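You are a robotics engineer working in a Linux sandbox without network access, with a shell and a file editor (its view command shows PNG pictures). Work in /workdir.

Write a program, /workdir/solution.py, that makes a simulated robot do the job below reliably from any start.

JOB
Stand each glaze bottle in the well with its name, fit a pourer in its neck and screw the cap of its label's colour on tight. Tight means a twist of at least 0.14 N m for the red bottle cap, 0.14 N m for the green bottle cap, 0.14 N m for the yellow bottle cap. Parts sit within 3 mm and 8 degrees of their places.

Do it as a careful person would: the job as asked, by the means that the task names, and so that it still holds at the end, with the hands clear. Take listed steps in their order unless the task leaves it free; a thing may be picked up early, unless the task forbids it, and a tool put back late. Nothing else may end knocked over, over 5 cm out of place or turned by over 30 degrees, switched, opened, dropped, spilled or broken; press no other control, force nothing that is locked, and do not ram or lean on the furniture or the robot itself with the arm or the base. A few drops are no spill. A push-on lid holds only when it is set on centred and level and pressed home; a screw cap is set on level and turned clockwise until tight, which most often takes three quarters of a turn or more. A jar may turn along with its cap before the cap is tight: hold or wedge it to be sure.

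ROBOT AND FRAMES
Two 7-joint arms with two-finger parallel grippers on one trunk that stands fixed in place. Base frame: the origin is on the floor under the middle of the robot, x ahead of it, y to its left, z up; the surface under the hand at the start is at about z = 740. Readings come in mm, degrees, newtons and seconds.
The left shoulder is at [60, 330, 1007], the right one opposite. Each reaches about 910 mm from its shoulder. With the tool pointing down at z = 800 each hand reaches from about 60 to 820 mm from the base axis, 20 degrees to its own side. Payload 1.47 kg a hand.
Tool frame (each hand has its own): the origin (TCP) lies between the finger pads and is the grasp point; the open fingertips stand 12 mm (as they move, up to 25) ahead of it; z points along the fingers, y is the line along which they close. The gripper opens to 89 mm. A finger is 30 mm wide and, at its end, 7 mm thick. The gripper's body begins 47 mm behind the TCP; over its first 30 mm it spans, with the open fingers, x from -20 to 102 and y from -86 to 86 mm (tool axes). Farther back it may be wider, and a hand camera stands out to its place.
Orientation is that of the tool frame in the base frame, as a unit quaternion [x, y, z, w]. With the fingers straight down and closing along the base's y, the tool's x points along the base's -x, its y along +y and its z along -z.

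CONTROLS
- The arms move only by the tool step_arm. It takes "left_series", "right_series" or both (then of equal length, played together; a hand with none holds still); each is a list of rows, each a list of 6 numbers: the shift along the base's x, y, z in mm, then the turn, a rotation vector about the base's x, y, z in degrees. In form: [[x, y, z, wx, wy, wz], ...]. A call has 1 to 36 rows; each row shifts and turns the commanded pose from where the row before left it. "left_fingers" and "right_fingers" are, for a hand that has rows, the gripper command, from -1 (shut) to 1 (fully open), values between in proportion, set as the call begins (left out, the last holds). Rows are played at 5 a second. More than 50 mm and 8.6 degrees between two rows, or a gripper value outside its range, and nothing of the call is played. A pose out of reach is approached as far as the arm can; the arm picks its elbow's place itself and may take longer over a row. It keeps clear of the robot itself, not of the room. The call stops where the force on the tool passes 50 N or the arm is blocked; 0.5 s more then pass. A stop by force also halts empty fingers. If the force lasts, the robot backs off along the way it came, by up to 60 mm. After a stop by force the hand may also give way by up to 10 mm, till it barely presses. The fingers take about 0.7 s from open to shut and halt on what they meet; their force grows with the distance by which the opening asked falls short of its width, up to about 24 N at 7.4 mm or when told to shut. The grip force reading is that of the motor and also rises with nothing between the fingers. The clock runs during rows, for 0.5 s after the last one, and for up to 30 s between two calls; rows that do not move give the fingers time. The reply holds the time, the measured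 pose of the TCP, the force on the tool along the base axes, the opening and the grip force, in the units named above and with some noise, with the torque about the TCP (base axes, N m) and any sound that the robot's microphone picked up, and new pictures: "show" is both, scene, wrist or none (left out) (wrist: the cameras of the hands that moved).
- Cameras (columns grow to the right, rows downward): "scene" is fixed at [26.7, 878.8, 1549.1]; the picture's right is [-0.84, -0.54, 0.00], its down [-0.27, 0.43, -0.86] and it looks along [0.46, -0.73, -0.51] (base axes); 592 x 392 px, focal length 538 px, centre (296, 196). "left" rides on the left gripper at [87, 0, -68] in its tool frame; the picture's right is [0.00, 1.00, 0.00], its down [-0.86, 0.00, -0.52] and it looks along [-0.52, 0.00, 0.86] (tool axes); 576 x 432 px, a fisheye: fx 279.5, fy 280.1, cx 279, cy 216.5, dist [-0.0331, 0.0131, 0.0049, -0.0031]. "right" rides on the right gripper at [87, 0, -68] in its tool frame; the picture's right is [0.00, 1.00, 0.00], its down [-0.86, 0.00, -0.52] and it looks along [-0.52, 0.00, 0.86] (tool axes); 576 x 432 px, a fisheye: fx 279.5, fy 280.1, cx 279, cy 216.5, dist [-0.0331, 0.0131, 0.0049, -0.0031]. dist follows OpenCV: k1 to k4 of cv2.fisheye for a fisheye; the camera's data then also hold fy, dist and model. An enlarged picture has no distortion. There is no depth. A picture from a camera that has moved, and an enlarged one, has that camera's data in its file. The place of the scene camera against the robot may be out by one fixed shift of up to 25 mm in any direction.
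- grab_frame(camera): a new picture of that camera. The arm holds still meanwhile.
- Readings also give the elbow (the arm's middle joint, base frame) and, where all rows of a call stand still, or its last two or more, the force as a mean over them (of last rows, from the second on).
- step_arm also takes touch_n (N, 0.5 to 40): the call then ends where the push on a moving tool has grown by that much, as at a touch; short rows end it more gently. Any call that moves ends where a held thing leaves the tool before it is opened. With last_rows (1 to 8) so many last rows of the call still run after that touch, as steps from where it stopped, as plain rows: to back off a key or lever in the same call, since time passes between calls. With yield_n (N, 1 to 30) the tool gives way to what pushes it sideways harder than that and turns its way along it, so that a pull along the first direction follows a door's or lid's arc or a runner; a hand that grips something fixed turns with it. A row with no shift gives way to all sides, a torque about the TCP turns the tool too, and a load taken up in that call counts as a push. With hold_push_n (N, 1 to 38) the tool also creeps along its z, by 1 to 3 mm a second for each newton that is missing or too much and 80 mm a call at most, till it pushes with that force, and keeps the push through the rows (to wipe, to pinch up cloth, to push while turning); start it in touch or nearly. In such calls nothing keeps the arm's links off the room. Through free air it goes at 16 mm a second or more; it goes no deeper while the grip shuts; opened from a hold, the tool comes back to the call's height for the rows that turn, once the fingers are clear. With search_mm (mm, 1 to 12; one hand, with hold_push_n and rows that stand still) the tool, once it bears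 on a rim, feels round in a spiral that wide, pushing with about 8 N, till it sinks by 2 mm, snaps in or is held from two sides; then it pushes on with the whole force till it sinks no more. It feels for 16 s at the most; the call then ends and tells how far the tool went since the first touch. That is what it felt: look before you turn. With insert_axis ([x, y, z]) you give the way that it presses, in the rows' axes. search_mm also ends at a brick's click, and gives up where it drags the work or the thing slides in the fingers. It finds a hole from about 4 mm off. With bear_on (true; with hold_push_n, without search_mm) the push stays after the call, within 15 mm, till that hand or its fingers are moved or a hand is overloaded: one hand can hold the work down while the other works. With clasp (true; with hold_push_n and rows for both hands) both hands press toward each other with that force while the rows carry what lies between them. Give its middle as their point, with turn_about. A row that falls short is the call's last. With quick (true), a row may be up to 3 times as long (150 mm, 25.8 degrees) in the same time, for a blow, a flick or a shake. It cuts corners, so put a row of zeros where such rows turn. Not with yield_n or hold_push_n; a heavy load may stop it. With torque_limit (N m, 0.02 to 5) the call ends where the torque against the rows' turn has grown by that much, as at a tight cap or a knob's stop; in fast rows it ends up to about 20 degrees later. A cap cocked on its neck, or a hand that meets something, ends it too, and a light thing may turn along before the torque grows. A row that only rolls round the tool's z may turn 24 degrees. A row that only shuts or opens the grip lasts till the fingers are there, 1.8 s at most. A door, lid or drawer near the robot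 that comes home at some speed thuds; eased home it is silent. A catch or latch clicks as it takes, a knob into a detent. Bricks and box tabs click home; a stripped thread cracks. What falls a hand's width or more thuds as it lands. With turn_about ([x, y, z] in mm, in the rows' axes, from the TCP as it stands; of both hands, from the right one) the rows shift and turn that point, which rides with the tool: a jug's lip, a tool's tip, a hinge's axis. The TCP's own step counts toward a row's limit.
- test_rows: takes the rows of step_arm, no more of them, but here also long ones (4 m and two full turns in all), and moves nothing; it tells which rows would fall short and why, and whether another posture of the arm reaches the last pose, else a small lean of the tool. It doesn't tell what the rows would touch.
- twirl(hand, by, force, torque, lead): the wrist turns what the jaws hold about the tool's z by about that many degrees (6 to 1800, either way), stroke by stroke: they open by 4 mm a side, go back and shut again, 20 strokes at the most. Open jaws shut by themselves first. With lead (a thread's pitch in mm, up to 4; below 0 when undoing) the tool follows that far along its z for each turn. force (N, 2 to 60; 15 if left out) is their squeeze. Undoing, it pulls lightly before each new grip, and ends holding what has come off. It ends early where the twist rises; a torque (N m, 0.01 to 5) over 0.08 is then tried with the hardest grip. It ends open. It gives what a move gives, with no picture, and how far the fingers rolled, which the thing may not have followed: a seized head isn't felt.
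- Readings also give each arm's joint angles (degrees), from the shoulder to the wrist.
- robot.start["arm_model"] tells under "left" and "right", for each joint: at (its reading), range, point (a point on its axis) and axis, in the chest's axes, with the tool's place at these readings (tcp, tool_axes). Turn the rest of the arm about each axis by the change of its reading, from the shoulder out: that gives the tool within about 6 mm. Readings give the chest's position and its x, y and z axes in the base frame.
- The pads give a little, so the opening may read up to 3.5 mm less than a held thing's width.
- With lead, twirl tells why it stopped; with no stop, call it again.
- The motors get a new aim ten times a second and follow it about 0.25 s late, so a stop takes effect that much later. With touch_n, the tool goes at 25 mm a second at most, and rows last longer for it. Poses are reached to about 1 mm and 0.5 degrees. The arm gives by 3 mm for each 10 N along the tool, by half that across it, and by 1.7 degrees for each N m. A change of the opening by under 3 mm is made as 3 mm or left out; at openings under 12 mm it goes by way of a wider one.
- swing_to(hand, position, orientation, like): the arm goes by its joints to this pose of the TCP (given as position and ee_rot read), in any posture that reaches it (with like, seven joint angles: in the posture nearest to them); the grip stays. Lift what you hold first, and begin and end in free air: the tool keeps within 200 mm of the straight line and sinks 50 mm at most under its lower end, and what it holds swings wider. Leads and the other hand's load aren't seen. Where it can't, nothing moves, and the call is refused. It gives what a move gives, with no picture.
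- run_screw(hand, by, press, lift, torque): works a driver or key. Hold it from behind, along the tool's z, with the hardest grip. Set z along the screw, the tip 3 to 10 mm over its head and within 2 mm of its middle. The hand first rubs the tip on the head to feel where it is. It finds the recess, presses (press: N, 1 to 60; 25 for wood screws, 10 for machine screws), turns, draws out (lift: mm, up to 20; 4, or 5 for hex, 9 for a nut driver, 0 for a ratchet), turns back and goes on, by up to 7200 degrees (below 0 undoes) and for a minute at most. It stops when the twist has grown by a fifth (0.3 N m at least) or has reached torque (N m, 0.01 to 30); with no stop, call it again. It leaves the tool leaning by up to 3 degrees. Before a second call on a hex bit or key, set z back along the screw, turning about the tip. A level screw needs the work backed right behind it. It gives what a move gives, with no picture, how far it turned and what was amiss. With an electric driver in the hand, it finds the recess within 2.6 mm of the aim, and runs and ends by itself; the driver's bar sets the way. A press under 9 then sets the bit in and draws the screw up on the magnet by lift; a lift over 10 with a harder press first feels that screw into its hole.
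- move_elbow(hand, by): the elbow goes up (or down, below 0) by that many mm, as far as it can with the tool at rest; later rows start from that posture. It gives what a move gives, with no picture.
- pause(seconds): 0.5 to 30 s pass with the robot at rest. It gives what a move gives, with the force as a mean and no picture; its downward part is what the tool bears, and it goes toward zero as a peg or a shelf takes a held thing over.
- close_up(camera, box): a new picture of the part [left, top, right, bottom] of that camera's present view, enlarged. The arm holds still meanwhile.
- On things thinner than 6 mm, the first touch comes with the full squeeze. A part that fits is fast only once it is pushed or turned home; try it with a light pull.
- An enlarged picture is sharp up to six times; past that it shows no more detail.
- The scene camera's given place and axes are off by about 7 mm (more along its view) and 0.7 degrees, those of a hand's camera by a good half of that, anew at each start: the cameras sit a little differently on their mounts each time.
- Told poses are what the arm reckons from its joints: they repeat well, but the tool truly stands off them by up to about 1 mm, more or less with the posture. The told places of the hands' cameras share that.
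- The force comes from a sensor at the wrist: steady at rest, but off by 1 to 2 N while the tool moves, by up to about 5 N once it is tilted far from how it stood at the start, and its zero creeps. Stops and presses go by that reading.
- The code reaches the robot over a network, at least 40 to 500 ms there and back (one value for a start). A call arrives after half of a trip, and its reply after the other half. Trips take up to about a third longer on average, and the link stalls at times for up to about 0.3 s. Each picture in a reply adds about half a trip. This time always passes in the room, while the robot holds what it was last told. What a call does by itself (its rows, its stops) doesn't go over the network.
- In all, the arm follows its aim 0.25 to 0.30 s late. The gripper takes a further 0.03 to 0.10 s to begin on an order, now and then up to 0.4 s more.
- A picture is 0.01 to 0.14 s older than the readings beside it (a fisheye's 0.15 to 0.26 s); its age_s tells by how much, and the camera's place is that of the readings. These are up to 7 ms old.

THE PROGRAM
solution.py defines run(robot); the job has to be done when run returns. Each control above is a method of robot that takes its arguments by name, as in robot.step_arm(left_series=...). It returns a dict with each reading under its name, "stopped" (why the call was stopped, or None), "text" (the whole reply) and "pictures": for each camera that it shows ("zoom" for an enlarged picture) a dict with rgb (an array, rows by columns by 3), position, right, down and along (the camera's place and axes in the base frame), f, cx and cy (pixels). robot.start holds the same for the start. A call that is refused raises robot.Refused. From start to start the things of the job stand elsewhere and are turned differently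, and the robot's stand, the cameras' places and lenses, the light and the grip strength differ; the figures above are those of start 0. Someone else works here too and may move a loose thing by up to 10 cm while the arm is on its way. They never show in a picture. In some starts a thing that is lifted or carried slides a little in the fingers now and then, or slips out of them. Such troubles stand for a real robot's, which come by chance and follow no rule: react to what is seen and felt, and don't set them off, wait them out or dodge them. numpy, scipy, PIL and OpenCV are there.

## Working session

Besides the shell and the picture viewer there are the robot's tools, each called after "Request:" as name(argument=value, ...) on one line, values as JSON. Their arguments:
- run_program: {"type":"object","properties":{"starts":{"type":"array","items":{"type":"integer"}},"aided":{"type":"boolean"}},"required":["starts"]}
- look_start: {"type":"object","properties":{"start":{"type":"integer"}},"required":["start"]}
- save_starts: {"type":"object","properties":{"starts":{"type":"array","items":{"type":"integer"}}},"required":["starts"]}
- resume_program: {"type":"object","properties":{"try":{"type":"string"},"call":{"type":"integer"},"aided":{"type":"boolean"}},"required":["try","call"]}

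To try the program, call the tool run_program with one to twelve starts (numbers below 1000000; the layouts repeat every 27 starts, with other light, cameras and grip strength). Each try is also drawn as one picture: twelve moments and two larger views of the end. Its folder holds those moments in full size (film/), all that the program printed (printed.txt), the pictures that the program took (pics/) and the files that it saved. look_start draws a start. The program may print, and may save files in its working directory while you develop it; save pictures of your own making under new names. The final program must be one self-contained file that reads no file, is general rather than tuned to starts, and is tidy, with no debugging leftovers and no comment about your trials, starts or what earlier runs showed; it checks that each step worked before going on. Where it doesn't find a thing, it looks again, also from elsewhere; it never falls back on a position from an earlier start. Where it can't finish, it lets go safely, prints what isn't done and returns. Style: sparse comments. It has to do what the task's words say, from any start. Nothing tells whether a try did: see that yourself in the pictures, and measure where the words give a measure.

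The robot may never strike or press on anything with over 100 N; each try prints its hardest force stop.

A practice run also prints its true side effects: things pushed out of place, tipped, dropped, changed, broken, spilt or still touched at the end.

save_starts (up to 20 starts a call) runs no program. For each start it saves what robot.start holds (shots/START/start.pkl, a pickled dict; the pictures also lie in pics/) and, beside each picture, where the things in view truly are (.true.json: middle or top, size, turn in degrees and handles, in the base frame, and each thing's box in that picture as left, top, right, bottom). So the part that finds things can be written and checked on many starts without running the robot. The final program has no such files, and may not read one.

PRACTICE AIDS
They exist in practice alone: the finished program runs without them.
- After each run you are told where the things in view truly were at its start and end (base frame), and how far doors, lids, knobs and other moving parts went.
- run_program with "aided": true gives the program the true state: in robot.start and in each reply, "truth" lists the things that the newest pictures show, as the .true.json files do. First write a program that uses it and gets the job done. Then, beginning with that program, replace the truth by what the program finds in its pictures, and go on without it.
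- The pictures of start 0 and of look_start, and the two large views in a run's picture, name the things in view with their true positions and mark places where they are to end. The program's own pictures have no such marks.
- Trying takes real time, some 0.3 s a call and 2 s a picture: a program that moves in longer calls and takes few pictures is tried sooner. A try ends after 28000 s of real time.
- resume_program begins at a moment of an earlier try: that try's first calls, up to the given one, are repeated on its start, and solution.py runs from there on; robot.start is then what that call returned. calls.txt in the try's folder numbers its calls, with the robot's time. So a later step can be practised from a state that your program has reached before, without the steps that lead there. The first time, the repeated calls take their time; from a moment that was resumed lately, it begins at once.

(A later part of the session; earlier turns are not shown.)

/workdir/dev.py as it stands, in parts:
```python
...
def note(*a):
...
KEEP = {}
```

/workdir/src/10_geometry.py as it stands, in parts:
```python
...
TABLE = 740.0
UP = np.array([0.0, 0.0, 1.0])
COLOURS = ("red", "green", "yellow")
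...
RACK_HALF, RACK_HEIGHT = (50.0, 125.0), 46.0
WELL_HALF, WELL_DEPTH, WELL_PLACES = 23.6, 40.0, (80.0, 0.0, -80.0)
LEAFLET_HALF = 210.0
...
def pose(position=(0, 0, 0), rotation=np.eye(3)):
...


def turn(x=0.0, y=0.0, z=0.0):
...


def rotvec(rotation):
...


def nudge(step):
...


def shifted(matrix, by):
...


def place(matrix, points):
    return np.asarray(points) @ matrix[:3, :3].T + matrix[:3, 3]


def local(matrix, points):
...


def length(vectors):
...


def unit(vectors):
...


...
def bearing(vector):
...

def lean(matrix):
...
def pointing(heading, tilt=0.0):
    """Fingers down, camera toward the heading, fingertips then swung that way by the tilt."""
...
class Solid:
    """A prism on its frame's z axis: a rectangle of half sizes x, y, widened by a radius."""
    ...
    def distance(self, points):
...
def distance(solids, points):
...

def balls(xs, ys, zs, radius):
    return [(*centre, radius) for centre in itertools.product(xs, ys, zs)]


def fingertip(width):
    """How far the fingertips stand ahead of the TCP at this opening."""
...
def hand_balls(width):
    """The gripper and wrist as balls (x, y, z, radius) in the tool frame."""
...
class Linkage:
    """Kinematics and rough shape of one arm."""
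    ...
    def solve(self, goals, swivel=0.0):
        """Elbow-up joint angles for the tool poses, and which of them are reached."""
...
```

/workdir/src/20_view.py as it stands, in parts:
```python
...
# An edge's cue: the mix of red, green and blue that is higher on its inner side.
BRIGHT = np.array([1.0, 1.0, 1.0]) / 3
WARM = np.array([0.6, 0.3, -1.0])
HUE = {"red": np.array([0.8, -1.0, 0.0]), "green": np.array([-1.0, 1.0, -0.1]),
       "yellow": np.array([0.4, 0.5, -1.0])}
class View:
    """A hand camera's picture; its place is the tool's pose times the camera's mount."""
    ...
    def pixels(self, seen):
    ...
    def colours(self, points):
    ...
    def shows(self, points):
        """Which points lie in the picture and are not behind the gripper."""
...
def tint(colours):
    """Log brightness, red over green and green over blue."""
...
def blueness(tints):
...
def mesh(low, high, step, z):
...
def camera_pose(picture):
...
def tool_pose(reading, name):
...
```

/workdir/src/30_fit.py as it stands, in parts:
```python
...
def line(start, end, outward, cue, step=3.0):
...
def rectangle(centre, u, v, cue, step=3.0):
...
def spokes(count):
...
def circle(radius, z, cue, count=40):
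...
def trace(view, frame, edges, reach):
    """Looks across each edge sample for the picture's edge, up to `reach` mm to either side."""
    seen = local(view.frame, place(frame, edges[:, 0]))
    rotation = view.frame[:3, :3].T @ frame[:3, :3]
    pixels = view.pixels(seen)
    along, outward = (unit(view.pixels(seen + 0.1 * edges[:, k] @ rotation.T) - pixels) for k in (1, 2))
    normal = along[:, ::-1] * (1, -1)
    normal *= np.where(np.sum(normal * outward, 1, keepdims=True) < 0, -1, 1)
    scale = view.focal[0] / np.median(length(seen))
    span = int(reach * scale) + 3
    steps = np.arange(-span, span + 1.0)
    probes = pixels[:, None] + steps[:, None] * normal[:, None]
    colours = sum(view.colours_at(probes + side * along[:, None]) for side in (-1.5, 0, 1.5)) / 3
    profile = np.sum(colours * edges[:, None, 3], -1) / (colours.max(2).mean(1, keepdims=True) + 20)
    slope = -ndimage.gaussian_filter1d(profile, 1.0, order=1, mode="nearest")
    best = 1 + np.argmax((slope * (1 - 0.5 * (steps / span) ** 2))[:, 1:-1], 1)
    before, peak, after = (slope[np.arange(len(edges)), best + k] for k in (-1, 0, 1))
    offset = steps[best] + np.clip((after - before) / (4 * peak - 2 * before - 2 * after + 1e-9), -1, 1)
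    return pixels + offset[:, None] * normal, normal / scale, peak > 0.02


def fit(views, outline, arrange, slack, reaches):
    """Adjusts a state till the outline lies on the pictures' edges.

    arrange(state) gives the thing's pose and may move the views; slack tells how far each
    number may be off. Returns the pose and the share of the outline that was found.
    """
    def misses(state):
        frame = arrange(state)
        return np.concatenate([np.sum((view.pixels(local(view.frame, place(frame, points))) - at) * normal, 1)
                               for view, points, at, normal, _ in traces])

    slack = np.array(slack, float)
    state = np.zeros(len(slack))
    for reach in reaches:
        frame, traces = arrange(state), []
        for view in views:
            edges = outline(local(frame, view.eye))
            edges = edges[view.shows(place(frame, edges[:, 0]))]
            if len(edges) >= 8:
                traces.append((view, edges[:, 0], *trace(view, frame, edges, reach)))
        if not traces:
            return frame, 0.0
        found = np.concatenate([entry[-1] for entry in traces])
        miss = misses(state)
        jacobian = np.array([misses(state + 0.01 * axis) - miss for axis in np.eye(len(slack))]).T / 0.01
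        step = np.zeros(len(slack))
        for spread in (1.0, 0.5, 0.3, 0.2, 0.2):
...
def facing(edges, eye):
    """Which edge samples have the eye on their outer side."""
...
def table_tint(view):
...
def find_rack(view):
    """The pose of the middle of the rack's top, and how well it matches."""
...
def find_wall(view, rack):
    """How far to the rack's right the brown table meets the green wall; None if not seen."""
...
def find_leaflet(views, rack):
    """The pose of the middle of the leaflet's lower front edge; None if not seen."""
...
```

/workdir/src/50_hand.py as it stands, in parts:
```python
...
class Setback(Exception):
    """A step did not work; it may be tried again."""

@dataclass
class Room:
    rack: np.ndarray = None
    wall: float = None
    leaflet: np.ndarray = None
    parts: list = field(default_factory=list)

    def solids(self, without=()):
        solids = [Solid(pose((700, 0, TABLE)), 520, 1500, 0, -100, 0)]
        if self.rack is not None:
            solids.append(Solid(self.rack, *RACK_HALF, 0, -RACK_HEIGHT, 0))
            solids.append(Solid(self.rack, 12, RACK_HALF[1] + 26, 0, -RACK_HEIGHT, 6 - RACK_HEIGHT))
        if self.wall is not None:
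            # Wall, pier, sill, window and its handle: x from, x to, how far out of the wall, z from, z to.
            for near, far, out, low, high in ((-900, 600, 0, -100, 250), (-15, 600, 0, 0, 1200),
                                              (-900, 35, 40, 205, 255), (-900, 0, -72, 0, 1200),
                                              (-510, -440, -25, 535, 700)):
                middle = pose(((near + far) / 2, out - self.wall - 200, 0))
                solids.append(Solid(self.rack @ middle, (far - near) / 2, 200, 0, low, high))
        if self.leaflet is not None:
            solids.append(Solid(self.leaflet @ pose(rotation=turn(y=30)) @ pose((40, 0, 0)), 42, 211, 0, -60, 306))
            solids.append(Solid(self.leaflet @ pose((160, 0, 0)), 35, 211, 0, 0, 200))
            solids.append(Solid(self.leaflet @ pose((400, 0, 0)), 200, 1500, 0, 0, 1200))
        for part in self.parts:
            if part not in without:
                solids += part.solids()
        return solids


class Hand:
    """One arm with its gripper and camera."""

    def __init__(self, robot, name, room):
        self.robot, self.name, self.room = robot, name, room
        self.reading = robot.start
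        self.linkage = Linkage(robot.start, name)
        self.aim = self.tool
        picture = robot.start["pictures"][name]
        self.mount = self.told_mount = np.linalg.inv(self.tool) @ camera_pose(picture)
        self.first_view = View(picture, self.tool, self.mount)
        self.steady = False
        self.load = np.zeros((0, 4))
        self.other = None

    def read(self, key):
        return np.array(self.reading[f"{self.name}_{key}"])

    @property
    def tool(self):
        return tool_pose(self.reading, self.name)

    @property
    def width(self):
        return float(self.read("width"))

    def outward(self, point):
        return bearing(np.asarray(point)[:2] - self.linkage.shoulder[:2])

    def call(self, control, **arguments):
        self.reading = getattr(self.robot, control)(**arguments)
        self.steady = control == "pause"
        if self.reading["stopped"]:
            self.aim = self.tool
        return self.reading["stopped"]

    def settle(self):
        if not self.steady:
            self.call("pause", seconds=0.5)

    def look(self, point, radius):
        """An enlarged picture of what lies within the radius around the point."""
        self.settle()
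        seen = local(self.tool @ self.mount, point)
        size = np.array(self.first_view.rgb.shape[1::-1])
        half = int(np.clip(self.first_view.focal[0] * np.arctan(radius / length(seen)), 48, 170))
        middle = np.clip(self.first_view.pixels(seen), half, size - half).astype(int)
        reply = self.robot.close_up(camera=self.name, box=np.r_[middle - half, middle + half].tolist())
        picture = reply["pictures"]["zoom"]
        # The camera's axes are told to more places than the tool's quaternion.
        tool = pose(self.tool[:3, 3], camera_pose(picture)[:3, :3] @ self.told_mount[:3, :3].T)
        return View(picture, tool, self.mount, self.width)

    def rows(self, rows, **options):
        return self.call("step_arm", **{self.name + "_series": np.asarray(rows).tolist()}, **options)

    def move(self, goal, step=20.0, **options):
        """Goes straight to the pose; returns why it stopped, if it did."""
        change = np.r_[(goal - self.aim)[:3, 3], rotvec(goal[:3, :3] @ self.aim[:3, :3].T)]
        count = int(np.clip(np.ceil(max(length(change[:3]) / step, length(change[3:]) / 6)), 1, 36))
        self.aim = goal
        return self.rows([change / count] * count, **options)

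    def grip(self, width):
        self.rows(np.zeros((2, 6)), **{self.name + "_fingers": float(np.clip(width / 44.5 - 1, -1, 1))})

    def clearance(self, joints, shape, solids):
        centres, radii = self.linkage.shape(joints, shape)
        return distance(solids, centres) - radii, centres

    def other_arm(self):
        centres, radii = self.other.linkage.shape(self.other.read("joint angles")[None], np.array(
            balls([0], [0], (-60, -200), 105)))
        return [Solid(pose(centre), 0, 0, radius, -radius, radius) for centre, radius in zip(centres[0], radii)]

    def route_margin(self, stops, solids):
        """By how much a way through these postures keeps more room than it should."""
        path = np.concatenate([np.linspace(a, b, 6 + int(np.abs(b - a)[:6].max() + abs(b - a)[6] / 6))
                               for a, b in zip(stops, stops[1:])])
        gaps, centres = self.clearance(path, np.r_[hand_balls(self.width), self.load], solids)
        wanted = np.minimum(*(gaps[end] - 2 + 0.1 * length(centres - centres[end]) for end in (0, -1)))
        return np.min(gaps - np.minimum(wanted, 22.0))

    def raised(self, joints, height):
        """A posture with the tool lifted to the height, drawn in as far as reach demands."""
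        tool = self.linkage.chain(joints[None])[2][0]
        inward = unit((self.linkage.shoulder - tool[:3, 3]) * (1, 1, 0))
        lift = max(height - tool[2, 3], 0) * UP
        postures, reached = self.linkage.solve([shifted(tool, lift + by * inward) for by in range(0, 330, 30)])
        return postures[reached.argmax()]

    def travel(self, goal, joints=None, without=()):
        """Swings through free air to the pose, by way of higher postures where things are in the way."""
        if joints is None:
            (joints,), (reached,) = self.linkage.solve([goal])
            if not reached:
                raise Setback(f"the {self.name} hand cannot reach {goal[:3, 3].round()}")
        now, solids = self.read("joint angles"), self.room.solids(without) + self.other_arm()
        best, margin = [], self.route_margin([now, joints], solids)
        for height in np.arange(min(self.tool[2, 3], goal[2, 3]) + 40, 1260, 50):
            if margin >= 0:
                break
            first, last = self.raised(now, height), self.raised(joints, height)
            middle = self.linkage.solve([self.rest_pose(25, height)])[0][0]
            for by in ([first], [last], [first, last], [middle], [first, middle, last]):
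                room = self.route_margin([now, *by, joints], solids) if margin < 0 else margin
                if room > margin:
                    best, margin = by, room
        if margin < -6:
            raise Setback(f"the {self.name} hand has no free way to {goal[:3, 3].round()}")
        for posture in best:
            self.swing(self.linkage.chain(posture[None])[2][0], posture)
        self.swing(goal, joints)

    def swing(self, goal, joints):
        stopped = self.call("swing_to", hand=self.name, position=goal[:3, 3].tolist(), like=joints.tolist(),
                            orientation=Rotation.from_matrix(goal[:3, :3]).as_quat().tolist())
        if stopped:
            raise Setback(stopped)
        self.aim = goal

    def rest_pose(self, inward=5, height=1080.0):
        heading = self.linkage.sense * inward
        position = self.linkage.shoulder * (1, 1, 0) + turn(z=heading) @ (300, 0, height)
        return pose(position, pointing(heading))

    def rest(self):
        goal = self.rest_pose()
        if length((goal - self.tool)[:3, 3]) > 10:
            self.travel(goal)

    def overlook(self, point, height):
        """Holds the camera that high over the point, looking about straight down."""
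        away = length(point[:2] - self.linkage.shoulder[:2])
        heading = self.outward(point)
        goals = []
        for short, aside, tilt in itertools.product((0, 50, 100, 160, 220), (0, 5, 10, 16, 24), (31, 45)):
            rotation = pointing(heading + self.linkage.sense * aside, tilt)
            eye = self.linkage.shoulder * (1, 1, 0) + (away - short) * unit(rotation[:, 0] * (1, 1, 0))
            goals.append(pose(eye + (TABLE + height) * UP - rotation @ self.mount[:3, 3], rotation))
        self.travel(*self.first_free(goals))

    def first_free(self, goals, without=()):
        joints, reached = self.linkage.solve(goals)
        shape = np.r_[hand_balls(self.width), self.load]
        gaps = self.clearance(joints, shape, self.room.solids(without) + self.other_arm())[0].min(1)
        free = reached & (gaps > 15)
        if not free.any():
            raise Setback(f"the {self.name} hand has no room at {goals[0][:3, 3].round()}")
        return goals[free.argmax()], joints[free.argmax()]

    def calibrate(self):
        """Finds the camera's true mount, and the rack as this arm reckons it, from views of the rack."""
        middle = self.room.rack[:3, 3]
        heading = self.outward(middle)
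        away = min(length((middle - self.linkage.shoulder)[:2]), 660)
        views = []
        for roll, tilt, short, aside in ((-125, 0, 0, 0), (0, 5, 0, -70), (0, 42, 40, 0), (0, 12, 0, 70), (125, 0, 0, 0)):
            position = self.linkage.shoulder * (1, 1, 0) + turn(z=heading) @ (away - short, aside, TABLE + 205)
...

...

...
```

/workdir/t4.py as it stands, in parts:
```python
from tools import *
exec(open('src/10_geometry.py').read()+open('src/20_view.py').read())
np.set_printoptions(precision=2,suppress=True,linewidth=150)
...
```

```bash
cd /workdir && python3 - <<'E'
s=open('src/10_geometry.py').read()
s=s.replace('23.6, 40.0,','23.6, 34.0,')
s=s.replace('''def balls(''','''def in_sight(points, eye, solids):
    steps = np.minimum(np.geomspace(3, 300, 48), length(eye - points)[:, None])
    return distance(solids, points[:, None] + unit(eye - points)[:, None] * steps[..., None]).min(1) > -0.4


def balls(''')
s=s.replace('''def place(''','''def change(start, end):
    """The shift and turn, in base axes, that lead from one pose to the other."""
    return np.r_[(end - start)[:3, 3], rotvec(end[:3, :3] @ start[:3, :3].T)]


def between(start, end, share):
    step = share * change(start, end)
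    return pose(start[:3, 3] + step[:3], turn(*step[3:]) @ start[:3, :3])


def place(''')
open('src/10_geometry.py','w').write(s)

s=open('src/20_view.py').read()
s=s.replace('''BRIGHT = np''','''ANY = np.zeros(3)
BRIGHT = np''')
open('src/20_view.py','w').write(s)

s=open('src/30_fit.py').read()
s=s.replace('''    profile = np.sum(colours * edges[:, None, 3], -1) / (colours.max(2).mean(1, keepdims=True) + 20)
    slope = -ndimage.gaussian_filter1d(profile, 1.0, order=1, mode="nearest")
''','''    drop = -ndimage.gaussian_filter1d(colours, 1.0, axis=1, order=1, mode="nearest")
    cues = edges[:, None, 3]
    slope = np.where(cues.any(-1), np.sum(drop * cues, -1), 0.6 * length(drop))
    slope /= colours.max(2).mean(1, keepdims=True) + 20
''')
s=s.replace('def fit(views, outline, arrange, slack, reaches):','def fit(views, outline, arrange, slack, reaches, solids=()):')
s=s.replace('''            edges = edges[view.shows(place(frame, edges[:, 0]))]
''','''            points = place(frame, edges[:, 0])
            edges = edges[view.shows(points) & in_sight(points, view.eye, solids)]
''')
s+='''

def nearest_tint(view, points, tints):
    seen = np.median(tint(view.colours(points)).reshape(-1, 3), 0) - table_tint(view)
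    return min(tints, key=lambda name: length(seen - tints[name]))


def read_wells(view, rack):
    """The place of each well along the rack, by the colour of its name plate."""
    plates = {"red": (-0.3, 1.2, -0.2), "green": (0.0, -0.55, 0.8), "yellow": (0.55, 0.1, 1.4)}
    return {nearest_tint(view, place(rack, mesh((-44, y - 27), (-29, y + 28), 2.0, 0.0)), plates): y
            for y in WELL_PLACES}
'''
open('src/30_fit.py','w').write(s)
E
cat > src/40_parts.py <<'E'


# ---------------------------------------------------------------- the parts
# A part's frame is at the middle of its foot, with z toward its top.

GLAZE_CUE = {"red": np.array([0.2, -0.8, 0.0]), "green": WARM, "yellow": HUE["red"]}
GLAZE_TINT = {"red": (-1.2, 0.95, 0.55), "green": (0.0, 0.25, 2.1), "yellow": (-0.4, 1.15, 1.35)}


def drum(radius, bottom, top, cue, eye, count=48):
    """The silhouette of a cylinder on the z axis."""
    lower, upper = circle(radius, bottom, cue, count), circle(radius, top, cue, count)
    edges = [lower[facing(lower, eye) != (eye[2] < bottom)], upper[facing(upper, eye) != (eye[2] > top)]]
    for rim, end in zip(edges, (-UP, UP)):
        rim[facing(rim, eye), 2] = end
    if length(eye[:2]) > radius + 0.2 * abs(eye[2]):
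        spread = np.degrees(np.arccos(radius / length(eye[:2])))
        for side in (turn(z=bearing(eye) + sign * spread)[:, 0] for sign in (-1, 1)):
            edges.append(line(radius * side + bottom * UP, radius * side + top * UP, side, cue, 2))
    return np.concatenate(edges)


def bottle_outline(colour, eye):
    middle, half = 49 * UP, np.array([22.7, 22.7, 48.7])
    faces = np.r_[np.eye(3), -np.eye(3)]
    slant = [unit(eye - middle - half * normal) @ normal for normal in faces]
    edges = [circle(9.0, 128, -BRIGHT, 60)] if eye[2] > 135 else []
    for a, b in itertools.permutations(range(6), 2):
        along = np.cross(faces[a], faces[b]) * (half - 2)
        if slant[a] > 0 >= slant[b] and along.any():
            corner = middle + half * (faces[a] + faces[b])
            edges.append(line(corner - along, corner + along, faces[b], GLAZE_CUE[colour], 4))
    for normal, seen in zip(faces, slant):
        if seen > 0.15 and not normal[2]:
            face, across = 23.2 * normal, 18.7 * np.cross(UP, normal)
            band = rectangle(face + 84.4 * UP, across, 8.4 * UP, HUE[colour], 2.5)
            edges += [rectangle(face + 60.3 * UP, across, 15.6 * UP, (-0.3, 0.3, 0.8), 2.5),
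                      band[band[:, 2, 2] > -0.5]]
    return np.concatenate(edges)


def pourer_outline(colour, eye):
    hole = [circle(2.75, 24, -BRIGHT, 40)] if unit(eye - 24 * UP)[2] > 0.1 else []
    return np.concatenate([*hole, drum(5.9, 12, 23.5, ANY, eye, 24), drum(11.9, 9, 12, ANY, eye),
                           drum(8.5, 0.5, 9, ANY, eye, 30)])


def cap_outline(colour, eye):
    return drum(16.6, 0.5, 34.4, HUE[colour], eye, 60)


@dataclass(frozen=True, eq=False)
class Kind:
    name: str
    outline: object
    prisms: tuple
    bulk: list
    width: float    # where the fingers take it,
    hold: float     # how high over its foot that is,
    depth: float    # how far behind the fingertips,
    floor: float    # and how low a fingertip may come
    entry: float    # how far it sinks from the rim of its place to its seat

    @property
    def height(self):
        return self.prisms[-1][-1]


BOTTLE = Kind("bottle", bottle_outline,
              ((21, 21, 2, 0, 98), (0, 0, 19, 98, 107), (0, 0, 15, 107, 113), (0, 0, 12, 113, 128)),
              balls((-13, 13), (-13, 13), (12, 37, 62, 87), 14) + [(0, 0, 115, 16)],
              width=46, hold=84, depth=14, floor=50, entry=WELL_DEPTH)
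POURER = Kind("pourer", pourer_outline, ((0, 0, 8.5, 0, 9), (0, 0, 12, 9, 12), (0, 0, 6, 12, 24)),
              [(0, 0, 11, 13)], width=12, hold=19, depth=5, floor=13, entry=9)
CAP = Kind("cap", cap_outline, ((0, 0, 16.7, 0, 35),), balls((-7, 7), (-7, 7), (9, 26), 10),
           width=33.5, hold=22, depth=10, floor=3, entry=8.5)


@dataclass(eq=False)
class Part:
    kind: Kind
    colour: str
    frame: np.ndarray
    seated: bool = False

    def __str__(self):
        return f"{self.colour or 'white'} {self.kind.name}"

    @property
    def middle(self):
        return place(self.frame, self.kind.height / 2 * UP)

    @property
    def top(self):
        return place(self.frame, self.kind.height * UP)

    def solids(self):
        return [Solid(self.frame, *prism) for prism in self.kind.prisms]

    def outline(self, eye):
        edges = self.kind.outline(self.colour, eye)
        return edges[in_sight(edges[:, 0], eye, [Solid(np.eye(4), *prism) for prism in self.kind.prisms])]

    def spins(self):
        """The turns about its own axis after which it looks the same."""
        return [pose(rotation=turn(z=angle)) for angle in range(0, 360, 90 if self.kind is BOTTLE else 15)]

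    def fit_upright(self, view, solids, reach=4.0):
        """Refines where the part stands; returns the share of its outline that was found."""
        start = self.frame
        self.frame, share = fit([view], self.outline, lambda state: start @ nudge(state),
                                (reach, reach, 0.02, 0.01, 0.01, 10 if self.kind is BOTTLE else 0.01),
                                (reach, 0.6 * reach, 1.5, 1.2, 1.2), solids)
        return share

    def holds(self):
        """Tool poses in which the fingers take the standing part."""
        kind, tools = self.kind, []
        for tilt in (0, 10, -10, 20, -20, 30, -30, 40, 50, 58):
            sine, cosine = np.abs(turn(y=tilt)[2, [0, 2]])
            inset = min(15.0, (kind.hold - kind.floor - kind.depth * cosine) / (sine + 1e-9))
            pad = np.array([np.sign(tilt) * (inset - 15), 0, fingertip(kind.width) - kind.depth])
            hold = pose(kind.hold * UP, pointing(0, tilt)) @ pose(-pad)
            tools += [self.frame @ spin @ hold for spin in self.spins()]
        return np.array(tools)


def ring_means(image, inner, outer, step, sectors=1):
    """The image's mean over each sector of a ring around every pixel."""
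    count = int(np.ceil(outer / step))
    offsets = mesh((-count, -count), (count + 1, count + 1), 1.0, 0.0) * step
    ring = (length(offsets) >= inner) & (length(offsets) <= outer)
    sector = (bearing(offsets) % 360 * sectors / 360).astype(int)
    masks = [(ring & (sector == k)).astype(np.float32) for k in range(sectors)]
    return np.array([cv2.filter2D(image.astype(np.float32), -1, mask / mask.sum()) for mask in masks])


def hue_masks(tints):
    _, red, yellow = np.moveaxis(tints, -1, 0)
    return {"red": (red > 0.45) & (yellow < 0.2), "green": (red < -0.3) & (yellow > 0.15),
            "yellow": (yellow > 1.0) & (np.abs(red - 0.1) < 0.17)}


def sightings(view, kind, centre, radius):
    """Upright parts of this kind that the view seems to show near the centre, the likeliest first."""
    step = 1.5
    level = TABLE + (13 if kind is POURER else kind.height)
    points = mesh(centre[:2] - radius - 25, centre[:2] + radius + 25, step, level)
    shown = view.shows(points)
    tints = (tint(view.colours(points)) - table_tint(view)) * shown[..., None]
    blue = blueness(tints)
    if kind is CAP:
        scores = {colour: ring_means(mask, 0, 16, step)[0] - ring_means(mask, 19, 24, step)[0] - 0.55
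                  for colour, mask in hue_masks(tints).items()}
    elif kind is POURER:
        around = np.sort(ring_means(blue, 17, 22, step, 6), 0)
        dye = ring_means(np.abs(tints[..., 1] + 0.08), 0, 10, step)[0]
        scores = {None: ring_means(blue, 3, 10.5, step)[0] - np.maximum(around[-1], -0.6) - dye - 0.2}
    else:
        rim = ring_means(blue - 1.5 * np.maximum(tints[..., 1], -0.17), 9.7, 11.6, step, 6).min(0)
        bore = ring_means(blue + 2 * np.abs(tints[..., 1] + 0.2), 0, 7.5, step)[0]
        scores = {None: np.minimum(rim - bore - 0.25, rim + 0.1) - 0.1}
    shown &= length(points[..., :2] - centre[:2]) < radius
    found = []
    for colour, score in scores.items():
        score = cv2.GaussianBlur(score, (0, 0), 0.7)
        peaks = (score > 0) & (score == ndimage.maximum_filter(score, 21)) & shown
        found += [(value, Part(kind, colour, pose((*point[:2], TABLE))))
                  for value, point in zip(score[peaks], points[peaks])]
    return [part for _, part in sorted(found, key=lambda entry: -entry[0])]
E
python3 - <<'E'
s=open('/workdir/src/50_hand.py').read()
a=s.index('class Hand:'); 
head=s[:a].replace('-100, 0)]','-100, -8)]').replace('''    wall: float = None
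''','''    wells: dict = field(default_factory=dict)
    wall: float = None
''').replace('''@dataclass
class Room''','''class Slip(Setback):
    """The part left the fingers."""


@dataclass
class Room''')
open('/workdir/src/50_hand.py','w').write(head+'''class Hand:
    """One arm with its gripper and camera."""

    def __init__(self, robot, name, room):
        self.robot, self.name, self.room = robot, name, room
        self.reading = robot.start
        self.linkage = Linkage(robot.start, name)
        picture = robot.start["pictures"][name]
        self.mount = self.told_mount = np.linalg.inv(self.tool) @ camera_pose(picture)
        self.first_view = View(picture, self.tool, self.mount)
        self.steady = False
        self.other = self.rack = self.part = self.held = None

    def read(self, key):
        return np.array(self.reading[f"{self.name}_{key}"])

    @property
    def tool(self):
        return tool_pose(self.reading, self.name)

    @property
    def width(self):
        return float(self.read("width"))

    def outward(self, point):
        return bearing(np.asarray(point)[:2] - self.linkage.shoulder[:2])

    def call(self, control, **arguments):
        try:
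            self.reading = getattr(self.robot, control)(**arguments)
        except self.robot.Refused as refusal:
            raise Setback(refusal)
        self.steady = control == "pause"
        if self.part:
            self.part.frame = self.tool @ self.held
            if self.width < 3:
                part, self.part = self.part, None
                raise Slip(f"the {part} left the fingers")
        return self.reading["stopped"]

    def settle(self):
        if not self.steady:
            self.call("pause", seconds=0.5)

    def look(self, point, radius):
        """An enlarged picture of what lies within the radius around the point."""
        self.settle()
        seen = local(self.tool @ self.mount, point)
        size = np.array(self.first_view.rgb.shape[1::-1])
        half = int(np.clip(self.first_view.focal[0] * np.arctan(radius / length(seen)), 48, 170))
        middle = np.clip(self.first_view.pixels(seen), half, size - half).astype(int)
        reply = self.robot.close_up(camera=self.name, box=np.r_[middle - half, middle + half].tolist())
        picture = reply["pictures"]["zoom"]
        # The camera's axes are told to more places than the tool's quaternion.
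        tool = pose(self.tool[:3, 3], camera_pose(picture)[:3, :3] @ self.told_mount[:3, :3].T)
        return View(picture, tool, self.mount, self.width)

    def rows(self, rows, **options):
        return self.call("step_arm", **{self.name + "_series": np.asarray(rows).tolist()}, **options)

    def move(self, goal, step=20.0, **options):
        """Goes straight to the pose; returns why it stopped, if it did."""
        way = change(self.tool, goal)
        count = int(np.clip(np.ceil(max(length(way[:3]) / step, length(way[3:]) / 6)), 1, 36))
        return self.rows([way / count] * count, **options)

    def go(self, goal, **options):
        stopped = self.move(goal, **options)
        if stopped:
            raise Setback(stopped)

    def align(self, goal):
        for _ in range(3):
            if length(change(self.tool, goal) * (1, 1, 0.5, 0.5, 0.5, 0.5)) > 0.5:
                self.go(goal)

    def grip(self, width):
        self.rows(np.zeros((2, 6)), **{self.name + "_fingers": float(np.clip(width / 44.5 - 1, -1, 1))})

    def shape(self):
        if not self.part:
            return hand_balls(self.width)
        bulk = np.array(self.part.kind.bulk, float)
        return np.r_[hand_balls(self.width), np.c_[place(self.held, bulk[:, :3]), bulk[:, 3]]]

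    def obstacles(self, without=()):
        centres, radii = self.other.linkage.shape(self.other.read("joint angles")[None],
                                                  np.array(balls([0], [0], (-60, -200), 105)))
        return (self.room.solids([self.part, *without])
                + [Solid(pose(centre), 0, 0, radius, -radius, radius) for centre, radius in zip(centres[0], radii)])

    def margins(self, joints, shape, solids):
        """For each posture, the room that is left beyond the least that is safe."""
        centres, radii = self.linkage.shape(joints, shape)
        return np.min(distance(solids, centres) - 1.12 * radii - 1.5, 1)

    def route_margin(self, path, solids):
        """By how much a way through these postures keeps more room than it should."""
        centres, radii = self.linkage.shape(path, self.shape())
        gaps = distance(solids, centres) - radii
        wanted = np.minimum(*(gaps[end] - 2 + 0.1 * length(centres - centres[end]) for end in (0, -1)))
        return np.min(gaps - np.minimum(wanted, 18.0))

    def raised(self, tool, height):
        """The pose lifted to the height and drawn in as far as reach demands, and its posture."""
        inward = unit((self.linkage.shoulder - tool[:3, 3]) * (1, 1, 0))
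        poses = [shifted(tool, max(height - tool[2, 3], 0) * UP + by * inward) for by in range(0, 330, 20)]
        postures, reached = self.linkage.solve(poses)
        return poses[reached.argmax()], postures[reached.argmax()]

    def travel(self, goal):
        """Swings the empty hand to the pose, by way of higher postures where things are in the way."""
        def margin_by(*postures):
            stops = [self.read("joint angles"), *postures, joints]
            legs = [np.linspace(a, b, 6 + int(np.max(np.abs(b - a) * (1, 1, 1, 1, 1, 1, 0.25))))
                    for a, b in zip(stops, stops[1:])]
            return self.route_margin(np.concatenate(legs), solids)

        (joints,), (reached,) = self.linkage.solve([goal])
        if not reached:
            raise Setback(f"the {self.name} hand cannot reach {goal[:3, 3].round()}")
        solids = self.obstacles()
        best, margin = [], margin_by()
        for height in np.arange(min(self.tool[2, 3], goal[2, 3]) + 40, 1260, 50):
            if margin >= 0:
                break
            first, middle, last = (self.raised(tool, height) for tool in (self.tool, self.rest_pose(25, 900), goal))
            for stops in ([first], [last], [first, last], [middle], [first, middle, last]):
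                room = margin_by(*(posture for _, posture in stops)) if margin < 0 else margin
                if room > margin:
                    best, margin = stops, room
        if margin < -6:
            raise Setback(f"the {self.name} hand has no free way to {goal[:3, 3].round()}")
        for tool, posture in [*best, (goal, joints)]:
            stopped = self.call("swing_to", hand=self.name, position=tool[:3, 3].tolist(), like=posture.tolist(),
                                orientation=Rotation.from_matrix(tool[:3, :3]).as_quat().tolist())
            if stopped:
                raise Setback(stopped)

    def carry(self, goal):
        """Takes the held part to the pose in straight lines, as low as things allow."""
        solids = self.obstacles()
        best, margin = [], -np.inf
        for extra, detour in itertools.product((0, 30, 60, 90, 120, 160), (0, 120)):
            height = max(self.tool[2, 3], goal[2, 3]) + extra
            first, last = self.raised(self.tool, height)[0], self.raised(goal, height)[0]
            middle = between(first, last, 0.5)
            middle = shifted(middle, detour * unit((self.linkage.shoulder - middle[:3, 3]) * (1, 1, 0)))
            stops = [self.tool, first, *[middle] * bool(detour), last, goal]
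            path, reached = self.linkage.solve(
                [between(a, b, share) for a, b in zip(stops, stops[1:])
                 for share in np.linspace(0, 1, 2 + int(length(change(a, b)) / 10))])
            smooth = reached[1:].all() and np.abs(np.diff(path, axis=0)).max() < 45
            room = self.route_margin(path, solids) if smooth else -np.inf
            if room > margin:
                best, margin = stops, room
            if margin >= 0:
                break
        if margin < -6:
            raise Setback(f"there is no free way for the {self.part}")
        for stop in best[1:]:
            if length(change(self.tool, stop)) > 3:
                self.go(stop)

    def rest_pose(self, inward=5, height=1080.0):
        heading = self.linkage.sense * inward
        position = self.linkage.shoulder * (1, 1, 0) + turn(z=heading) @ (300, 0, height)
        return pose(position, pointing(heading))

    def rest(self):
        if length(change(self.tool, self.rest_pose())) > 10:
            self.travel(self.rest_pose())

    def overlook(self, point, height):
        """Holds the camera that high over the point, looking about straight down."""
        away = length(point[:2] - self.linkage.shoulder[:2])
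        goals = []
        for short, aside, tilt in itertools.product((0, 50, 100, 160, 220, 300), (0, 5, 10, 16, 24), (25, 42)):
            rotation = pointing(self.outward(point) + self.linkage.sense * aside, tilt)
            eye = self.linkage.shoulder * (1, 1, 0) + (away - short) * unit(rotation[:, 0] * (1, 1, 0))
            goals.append(pose(eye + (TABLE + height) * UP - rotation @ self.mount[:3, 3], rotation))
        joints, reached = self.linkage.solve(goals)
        free = reached & (self.margins(joints, self.shape(), self.obstacles()) > 10)
        if not free.any():
            raise Setback(f"the {self.name} hand has no room over {point.round()}")
        self.travel(goals[free.argmax()])

    def calibrate(self):
        """Finds the camera's true mount, and the rack as this arm reckons it, from views of the rack."""
        middle = self.room.rack[:3, 3]
        heading = self.outward(middle)
        away = min(length((middle - self.linkage.shoulder)[:2]), 660)
        views = []
        for roll, tilt, short, aside in ((-125, 0, 0, 0), (0, 5, 0, -70), (0, 42, 40, 0), (0, 12, 0, 70), (125, 0, 0, 0)):
            position = self.linkage.shoulder * (1, 1, 0) + turn(z=heading) @ (away - short, aside, TABLE + 205)
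            self.travel(pose(position, pointing(heading - self.linkage.sense * roll, tilt)))
            views.append(self.look(middle, 140))

        def arrange(state):
            self.mount = self.told_mount @ nudge(state[:6])
            for view in views:
                view.frame = view.tool @ self.mount
            return self.room.rack @ nudge(state[6:])

        rack, share = fit(views, rack_outline, arrange, (5, 5, 5, 0.6, 0.6, 0.6, 9, 9, 0.3, 0.1, 0.1, 1),
                          (10, 8, 5, 3, 2, 1.5, 1.5))
        note("calib", self.name, share, self.mount[:3, 3], rack[:3, 3], rotvec(rack[:3, :3]))
        if share < 0.5:
            self.mount = self.told_mount
            raise Setback(f"the {self.name} camera does not see the rack well")
        self.rack = rack
        KEEP[self.name] = (self.mount, self.rack)
        self.room.wells = max([self.room.wells] + [read_wells(view, rack) for view in views], key=len)
''')
E
cat > src/90_main.py <<'E'


# ---------------------------------------------------------------- the job

POURER_SEAT, CAP_REST, CAP_SEAT = 119.0, 122.5, 113.5   # heights of their feet over the bottle's
THREAD_PITCH, TWIST = 3.0, 0.25


class Job:
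    def __init__(self, robot):
        self.room = Room()
        self.left, self.right = self.hands = [Hand(robot, name, self.room) for name in ("left", "right")]
        self.left.other, self.right.other = self.right, self.left
        self.done = set()

    def parts(self, kind, colour=None):
        return [part for part in self.room.parts if part.kind is kind and part.colour == colour]

    def scan(self, hand, centre, radius):
        """Notes the standing parts around the centre that are not known yet."""
        room, view = self.room, hand.look(centre, radius)
        for kind in (BOTTLE, CAP, POURER):
            for part in sightings(view, kind, centre, radius):
                solids = room.solids()
                if distance(solids, part.frame[:3, 3] + 8 * UP) < 5 or not in_sight(part.top[None], view.eye, solids):
                    continue
                if self.confirm(hand, part, view):
                    twins = self.parts(kind, part.colour) if part.colour else []
                    if not twins:
                        room.parts.append(part)
                    elif not twins[0].seated:
                        twins[0].frame = part.frame
        return view

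    def confirm(self, hand, part, overview):
        view, solids = hand.look(part.top, part.kind.width + 20), self.room.solids()
        if part.kind is BOTTLE:
            near = spokes(24)[spokes(24) @ (view.eye - part.top) >= 0]
            part.colour = nearest_tint(overview, place(part.frame, 19 * near + 102 * UP), GLAZE_TINT)
            trials = [Part(BOTTLE, part.colour, part.frame @ pose(rotation=turn(z=yaw))) for yaw in range(0, 90, 18)]
            part.frame = max(trials, key=lambda trial: trial.fit_upright(view, solids)).frame
        share = part.fit_upright(view, solids, 6.0 if part.kind is POURER else 4.0)
        note("confirm", part, part.frame[:2, 3], round(bearing(part.frame[:3, 0])), round(share, 2))
        return share > 0.6

    def survey(self):
        room = self.room
        rack, share = find_rack(self.right.first_view)
        room.wall = find_wall(self.right.first_view, rack)
        room.rack = pose((*rack[:2, 3], TABLE + RACK_HEIGHT), turn(z=bearing(rack[:3, 0])))
        self.left.rest()
        self.right.rest()
        views = []
        for hand, spots in ((self.left, ((180, 160), (-60, 220))),
                            (self.right, ((-80, -40), (180, -40), (220, -280), (-50, -280)))):
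            hand.other.rest()
            hand.calibrate()
            room.rack = pose((*hand.rack[:2, 3], TABLE + RACK_HEIGHT), turn(z=bearing(hand.rack[:3, 0])))
            for spot in spots:
                point = place(room.rack, (*spot, -RACK_HEIGHT))
                hand.overlook(point, 470)
                if spot[0] > 0:
                    views.append(hand.look(point, 400))
                    room.leaflet = find_leaflet(views, room.rack)
                self.scan(hand, point, 250)

    def costs(self, hand, tools, opening, back, without):
        """How awkward each tool pose is, with the way back from it; infinite where it cannot be had."""
        solids = hand.obstacles(without)
        costs = 0.5 * (180 - np.degrees(np.arccos(np.clip(tools[:, 2, 2], -1, 1))))
        margins = np.full(len(tools), np.inf)
        for share in (0.0, 1.0, 0.5, 0.25):
            left = np.flatnonzero(np.isfinite(costs))
            if len(left):
                goals = tools[left].copy()
                goals[:, :3, 3] += share * np.broadcast_to(back, (len(tools), 3))[left]
                joints, reached = hand.linkage.solve(goals)
                margins[left] = np.minimum(margins[left], hand.margins(joints, hand_balls(opening), solids))
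                costs[left] += np.where(reached & (margins[left] > 0), np.abs(joints[:, 4:]) @ (0.02, 0, 0.01), np.inf)
        return costs + 3 * np.maximum(10 - margins, 0)

    def placings(self, hand, part, held, seat, without):
        tools = np.array([seat @ spin @ np.linalg.inv(held) for spin in part.spins()])
        costs = self.costs(hand, tools, part.kind.width + 14, (part.kind.entry + 40) * UP, [part, *without])
        return tools, costs

    def choose_grasp(self, part, seat, without):
        tools, options = part.holds(), []
        back = -tools[:, :3, 2] * (85 if part.kind is BOTTLE else 50)
        for hand, (spare, extra) in itertools.product(self.hands, ((22, 0), (10, 12))):
            costs = self.costs(hand, tools, part.kind.width + spare, back, [part]) + extra
            options += [(costs[k], hand, tools[k], back[k], part.kind.width + spare)
                        for k in np.flatnonzero(np.isfinite(costs))]
        best, placing = (np.inf,), {}
        for cost, hand, tool, *rest in sorted(options, key=lambda option: option[0]):
            held = np.linalg.inv(tool) @ part.frame
            key = (hand.name, round(held[0, 2], 2))
            if cost < best[0] and key not in placing:
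                placing[key] = self.placings(hand, part, held, seat, without)[1].min()
            if cost < best[0] and cost + placing[key] < best[0]:
                best = (cost + placing[key], hand, tool, *rest)
        if len(best) == 1:
            raise Setback(f"no hand can take the {part} to its place")
        note("grasp", part, part.frame[:2, 3], best[1].name, round(best[0]), "tilt", round(180 - lean(best[2])), "open", best[4])
        return best[1:]

    def pick(self, part, seat, without=()):
        hand, tool, back, opening = self.choose_grasp(part, seat, without)
        hold = np.linalg.inv(part.frame) @ tool
        hand.other.rest()
        hand.grip(opening)
        hand.travel(shifted(tool, back))
        was = part.frame
        share = part.fit_upright(hand.look(place(part.frame, part.kind.hold * UP), part.kind.width + 18), self.room.solids([part]))
        note("hover", part, round(share, 2), part.frame[:2, 3], change(was, part.frame))
        if share < 0.6:
            self.room.parts.remove(part)
            hand.overlook(was[:3, 3], 380)
            self.scan(hand, was[:3, 3], 200)
            raise Setback(f"the {part} is not where it was")
        tool = part.frame @ hold
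        hand.go(tool, touch_n=6)
        hand.align(tool)
        hand.grip(0)
        if abs(hand.width - part.kind.width) > 3:
            hand.grip(opening)
            hand.move(shifted(tool, back))
            raise Setback(f"the fingers missed the {part}")
        hand.part, hand.held = part, np.linalg.inv(hold)
        hand.held[[0, 2], 3] = local(hand.tool, part.frame[:3, 3])[[0, 2]]
        self.check_hold(hand)
        hand.go(shifted(hand.tool, 30 * UP), step=12)
        return hand

    def check_hold(self, hand):
        part = hand.part
        view = hand.look(place(part.frame, 0.62 * part.kind.height * UP), 0.5 * part.kind.height + 15)
        start = view.tool @ hand.held @ pose(part.kind.hold * UP)
        centre = pose(start[:3, 3], view.tool[:3, :3])
        rest = np.linalg.inv(centre) @ view.tool @ hand.held
        frame, share = fit([view], part.outline, lambda state: centre @ nudge(state) @ rest,
                           (4, 0.2, 4, 0.1, 6, 0.1), (5, 3, 1.5, 1, 1))
        d = np.linalg.inv(centre) @ frame @ np.linalg.inv(rest)
        note("in hand", part, round(share, 2), change(np.eye(4), d))
        KEEP.setdefault("holds", []).append((REC.n, part.kind.name, part.colour, hand.held))

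    def fit_in(self, hand, seat, find_seat, without=()):
        part = hand.part
        kind = part.kind
        tools, costs = self.placings(hand, part, hand.held, seat, without)
        costs += [0.05 * length(change(hand.tool, tool)[3:]) for tool in tools]
        spin = part.spins()[costs.argmin()]
        hand.carry(shifted(tools[costs.argmin()], (kind.entry + 40) * UP))
        self.check_hold(hand)
        home = find_seat(hand) @ spin @ np.linalg.inv(hand.held)
        above = shifted(home, (kind.entry + 4) * UP)
        hand.go(above, step=12)
        hand.align(above)
        hand.move(shifted(home, -8 * UP), step=2.5, touch_n=10)
        note("seat", part, change(home, hand.tool)[:3])
        if hand.tool[2, 3] > home[2, 3] + 4:
            hand.move(shifted(home, (kind.entry + 40) * UP))
            raise Setback(f"the {part} does not go in")
        hand.part, part.seated = None, True
        part.frame = home @ hand.held
        hand.grip(kind.width + 14)
        hand.go(shifted(hand.tool, -hand.tool[:3, 2] * (75 if kind is BOTTLE else 45)))

    def well(self, rack, colour):
        return pose(place(rack, (0, self.room.wells[colour], -WELL_DEPTH)), turn(z=bearing(rack[:3, 0])))

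    def stand_bottle(self, colour):
        def find_well(hand):
            rack, share = fit([hand.look(seat[:3, 3] + WELL_DEPTH * UP, 130)], rack_outline,
                              lambda state: hand.rack @ nudge(state), (1, 1, 0.1, 0.01, 0.01, 0.3), (2.5, 1.5),
                              self.room.solids())
            note("rack", round(share, 2), change(self.well(hand.rack, colour), self.well(rack, colour)))
            return self.well(rack, colour)

        seat = self.well(self.room.rack, colour)
        self.fit_in(self.pick(self.parts(BOTTLE, colour)[0], seat), seat, find_well)

    def locate(self, hand, part, height, radius):
        was = part.frame
        share = part.fit_upright(hand.look(place(part.frame, height * UP), radius), self.room.solids([part]))
        note("locate", part, round(share, 2), change(was, part.frame))
        return part.frame

    def fit_pourer(self, colour):
        bottle = self.parts(BOTTLE, colour)[0]
        pourer = min(self.parts(POURER), key=lambda part: length(part.middle - bottle.middle))
        seat = shifted(bottle.frame, POURER_SEAT * UP)
        self.fit_in(self.pick(pourer, seat, [bottle]), seat,
                    lambda hand: shifted(self.locate(hand, bottle, 125, 25), POURER_SEAT * UP), [bottle])
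        pourer.colour = colour

    def set_cap(self, colour):
        bottle, pourer, cap = (self.parts(kind, colour)[0] for kind in (BOTTLE, POURER, CAP))
        seat = shifted(bottle.frame, CAP_REST * UP)
        self.fit_in(self.pick(cap, seat, [bottle, pourer]), seat,
                    lambda hand: shifted(self.locate(hand, pourer, 15, 25), (CAP_REST - POURER_SEAT) * UP),
                    [bottle, pourer])

    def tighten_cap(self, colour):
        stack = bottle, pourer, cap = [self.parts(kind, colour)[0] for kind in (BOTTLE, POURER, CAP)]
        tools = cap.holds()[:len(cap.spins())]
        costs = np.array([self.costs(hand, tools, 54, 45 * UP, stack) for hand in self.hands])
        costs[0] += 10
        h, k = np.unravel_index(costs.argmin(), costs.shape)
        hand, hold = self.hands[h], np.linalg.inv(cap.frame) @ tools[k]
        hand.other.rest()
        hand.grip(54)
        hand.travel(shifted(tools[k], 45 * UP))
        tool = self.locate(hand, cap, 17, 35) @ hold
        hand.go(tool, touch_n=6)
        hand.align(tool)
        hand.call("twirl", hand=hand.name, by=1400, force=15, torque=TWIST, lead=THREAD_PITCH)
        hand.go(shifted(hand.tool, 50 * UP))
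        cap.frame = shifted(cap.frame, (CAP_SEAT - CAP_REST) * UP)
        self.locate(hand, cap, 17, 35)

    def work(self):
        self.survey()
        before = None
        for step in (self.stand_bottle, self.fit_pourer, self.set_cap, self.tighten_cap):
            for colour in COLOURS[::-1] * 3:
                if (step, colour) in self.done or (before and (before, colour) not in self.done):
                    continue
                try:
                    note("STEP", step.__name__, colour)
                    step(colour)
                    self.done.add((step, colour))
                except Setback as setback:
                    print(step.__name__, colour, setback)
                    note("SETBACK", setback)
                    if isinstance(setback, Slip) or any(hand.part for hand in self.hands):
                        return
            before = step
        for hand in self.hands:
            hand.rest()


def run(robot):
    job = Job(robot)
    job.work()
    print("done", len(job.done))
E
cat > build.sh <<'E'
#!/bin/sh
cd /workdir
if [ "$1" = final ]; then cat src/*.py | grep -v -E '^\s*(note\(|KEEP)' > solution.py; else cat src/*.py dev.py > solution.py; fi
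python3 -m py_compile solution.py
E
./build.sh
```

```text
(no output)
```

Request:
run_program(starts=[0], aided=true)

```text
start 0: the program ran to its end; ended at 569 s after 304 calls; force stops 0; side effects: none; picture: runs/016_start0/film.png
truly, at the start (base frame, mm): cherry glaze bottle middle [606.0, 185.0, 804.0], turned -16.0 degrees; white pourer middle [699.0, -72.0, 752.0], turned -61.0 degrees; apple glaze bottle middle [419.0, -77.0, 804.0], turned 162.0 degrees; white pourer middle [712.0, -209.0, 752.0], turned -163.0 degrees; chilli glaze bottle middle [712.0, -137.0, 804.0], turned -55.0 degrees; white pourer middle [525.0, -323.0, 752.0], turned 59.0 degrees; red bottle cap middle [636.0, -312.0, 757.0], turned -153.0 degrees; green bottle cap middle [785.0, -327.0, 757.0], turned 59.0 degrees; yellow bottle cap middle [624.0, -162.0, 757.0], turned 22.0 degrees
truly, at the end (base frame, mm): cherry glaze bottle middle [525.0, 15.0, 816.0], turned -2.0 degrees; white pourer middle [525.0, -64.0, 883.0], turned -63.0 degrees; apple glaze bottle middle [525.0, -65.0, 816.0], turned 178.0 degrees; white pourer middle [525.0, 16.0, 883.0], turned -164.0 degrees; chilli glaze bottle middle [525.0, -145.0, 816.0], turned -92.0 degrees; white pourer middle [525.0, -145.0, 883.0], turned 41.0 degrees; red bottle cap middle [525.0, 15.0, 883.0], turned 138.0 degrees; green bottle cap middle [525.0, -65.0, 883.0], turned 21.0 degrees; yellow bottle cap middle [525.0, -145.0, 884.0], turned 39.0 degrees; ripe cherry middle [533.0, 388.0, 754.0], turned -115.0 degrees; ripe cherry middle [533.0, 441.0, 754.0], turned 178.0 degrees; ripe cherry middle [587.0, 390.0, 754.0], turned 44.0 degrees; ripe cherry middle [534.0, 493.0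, 754.0], turned 111.0 degrees; shallow cherry dish middle [560.0, 440.0, 746.0], turned -90.0 degrees; ripe cherry middle [587.0, 439.0, 754.0], turned -23.0 degrees; ripe cherry middle [585.0, 490.0, 754.0], turned -90.0 degrees
done 12
```

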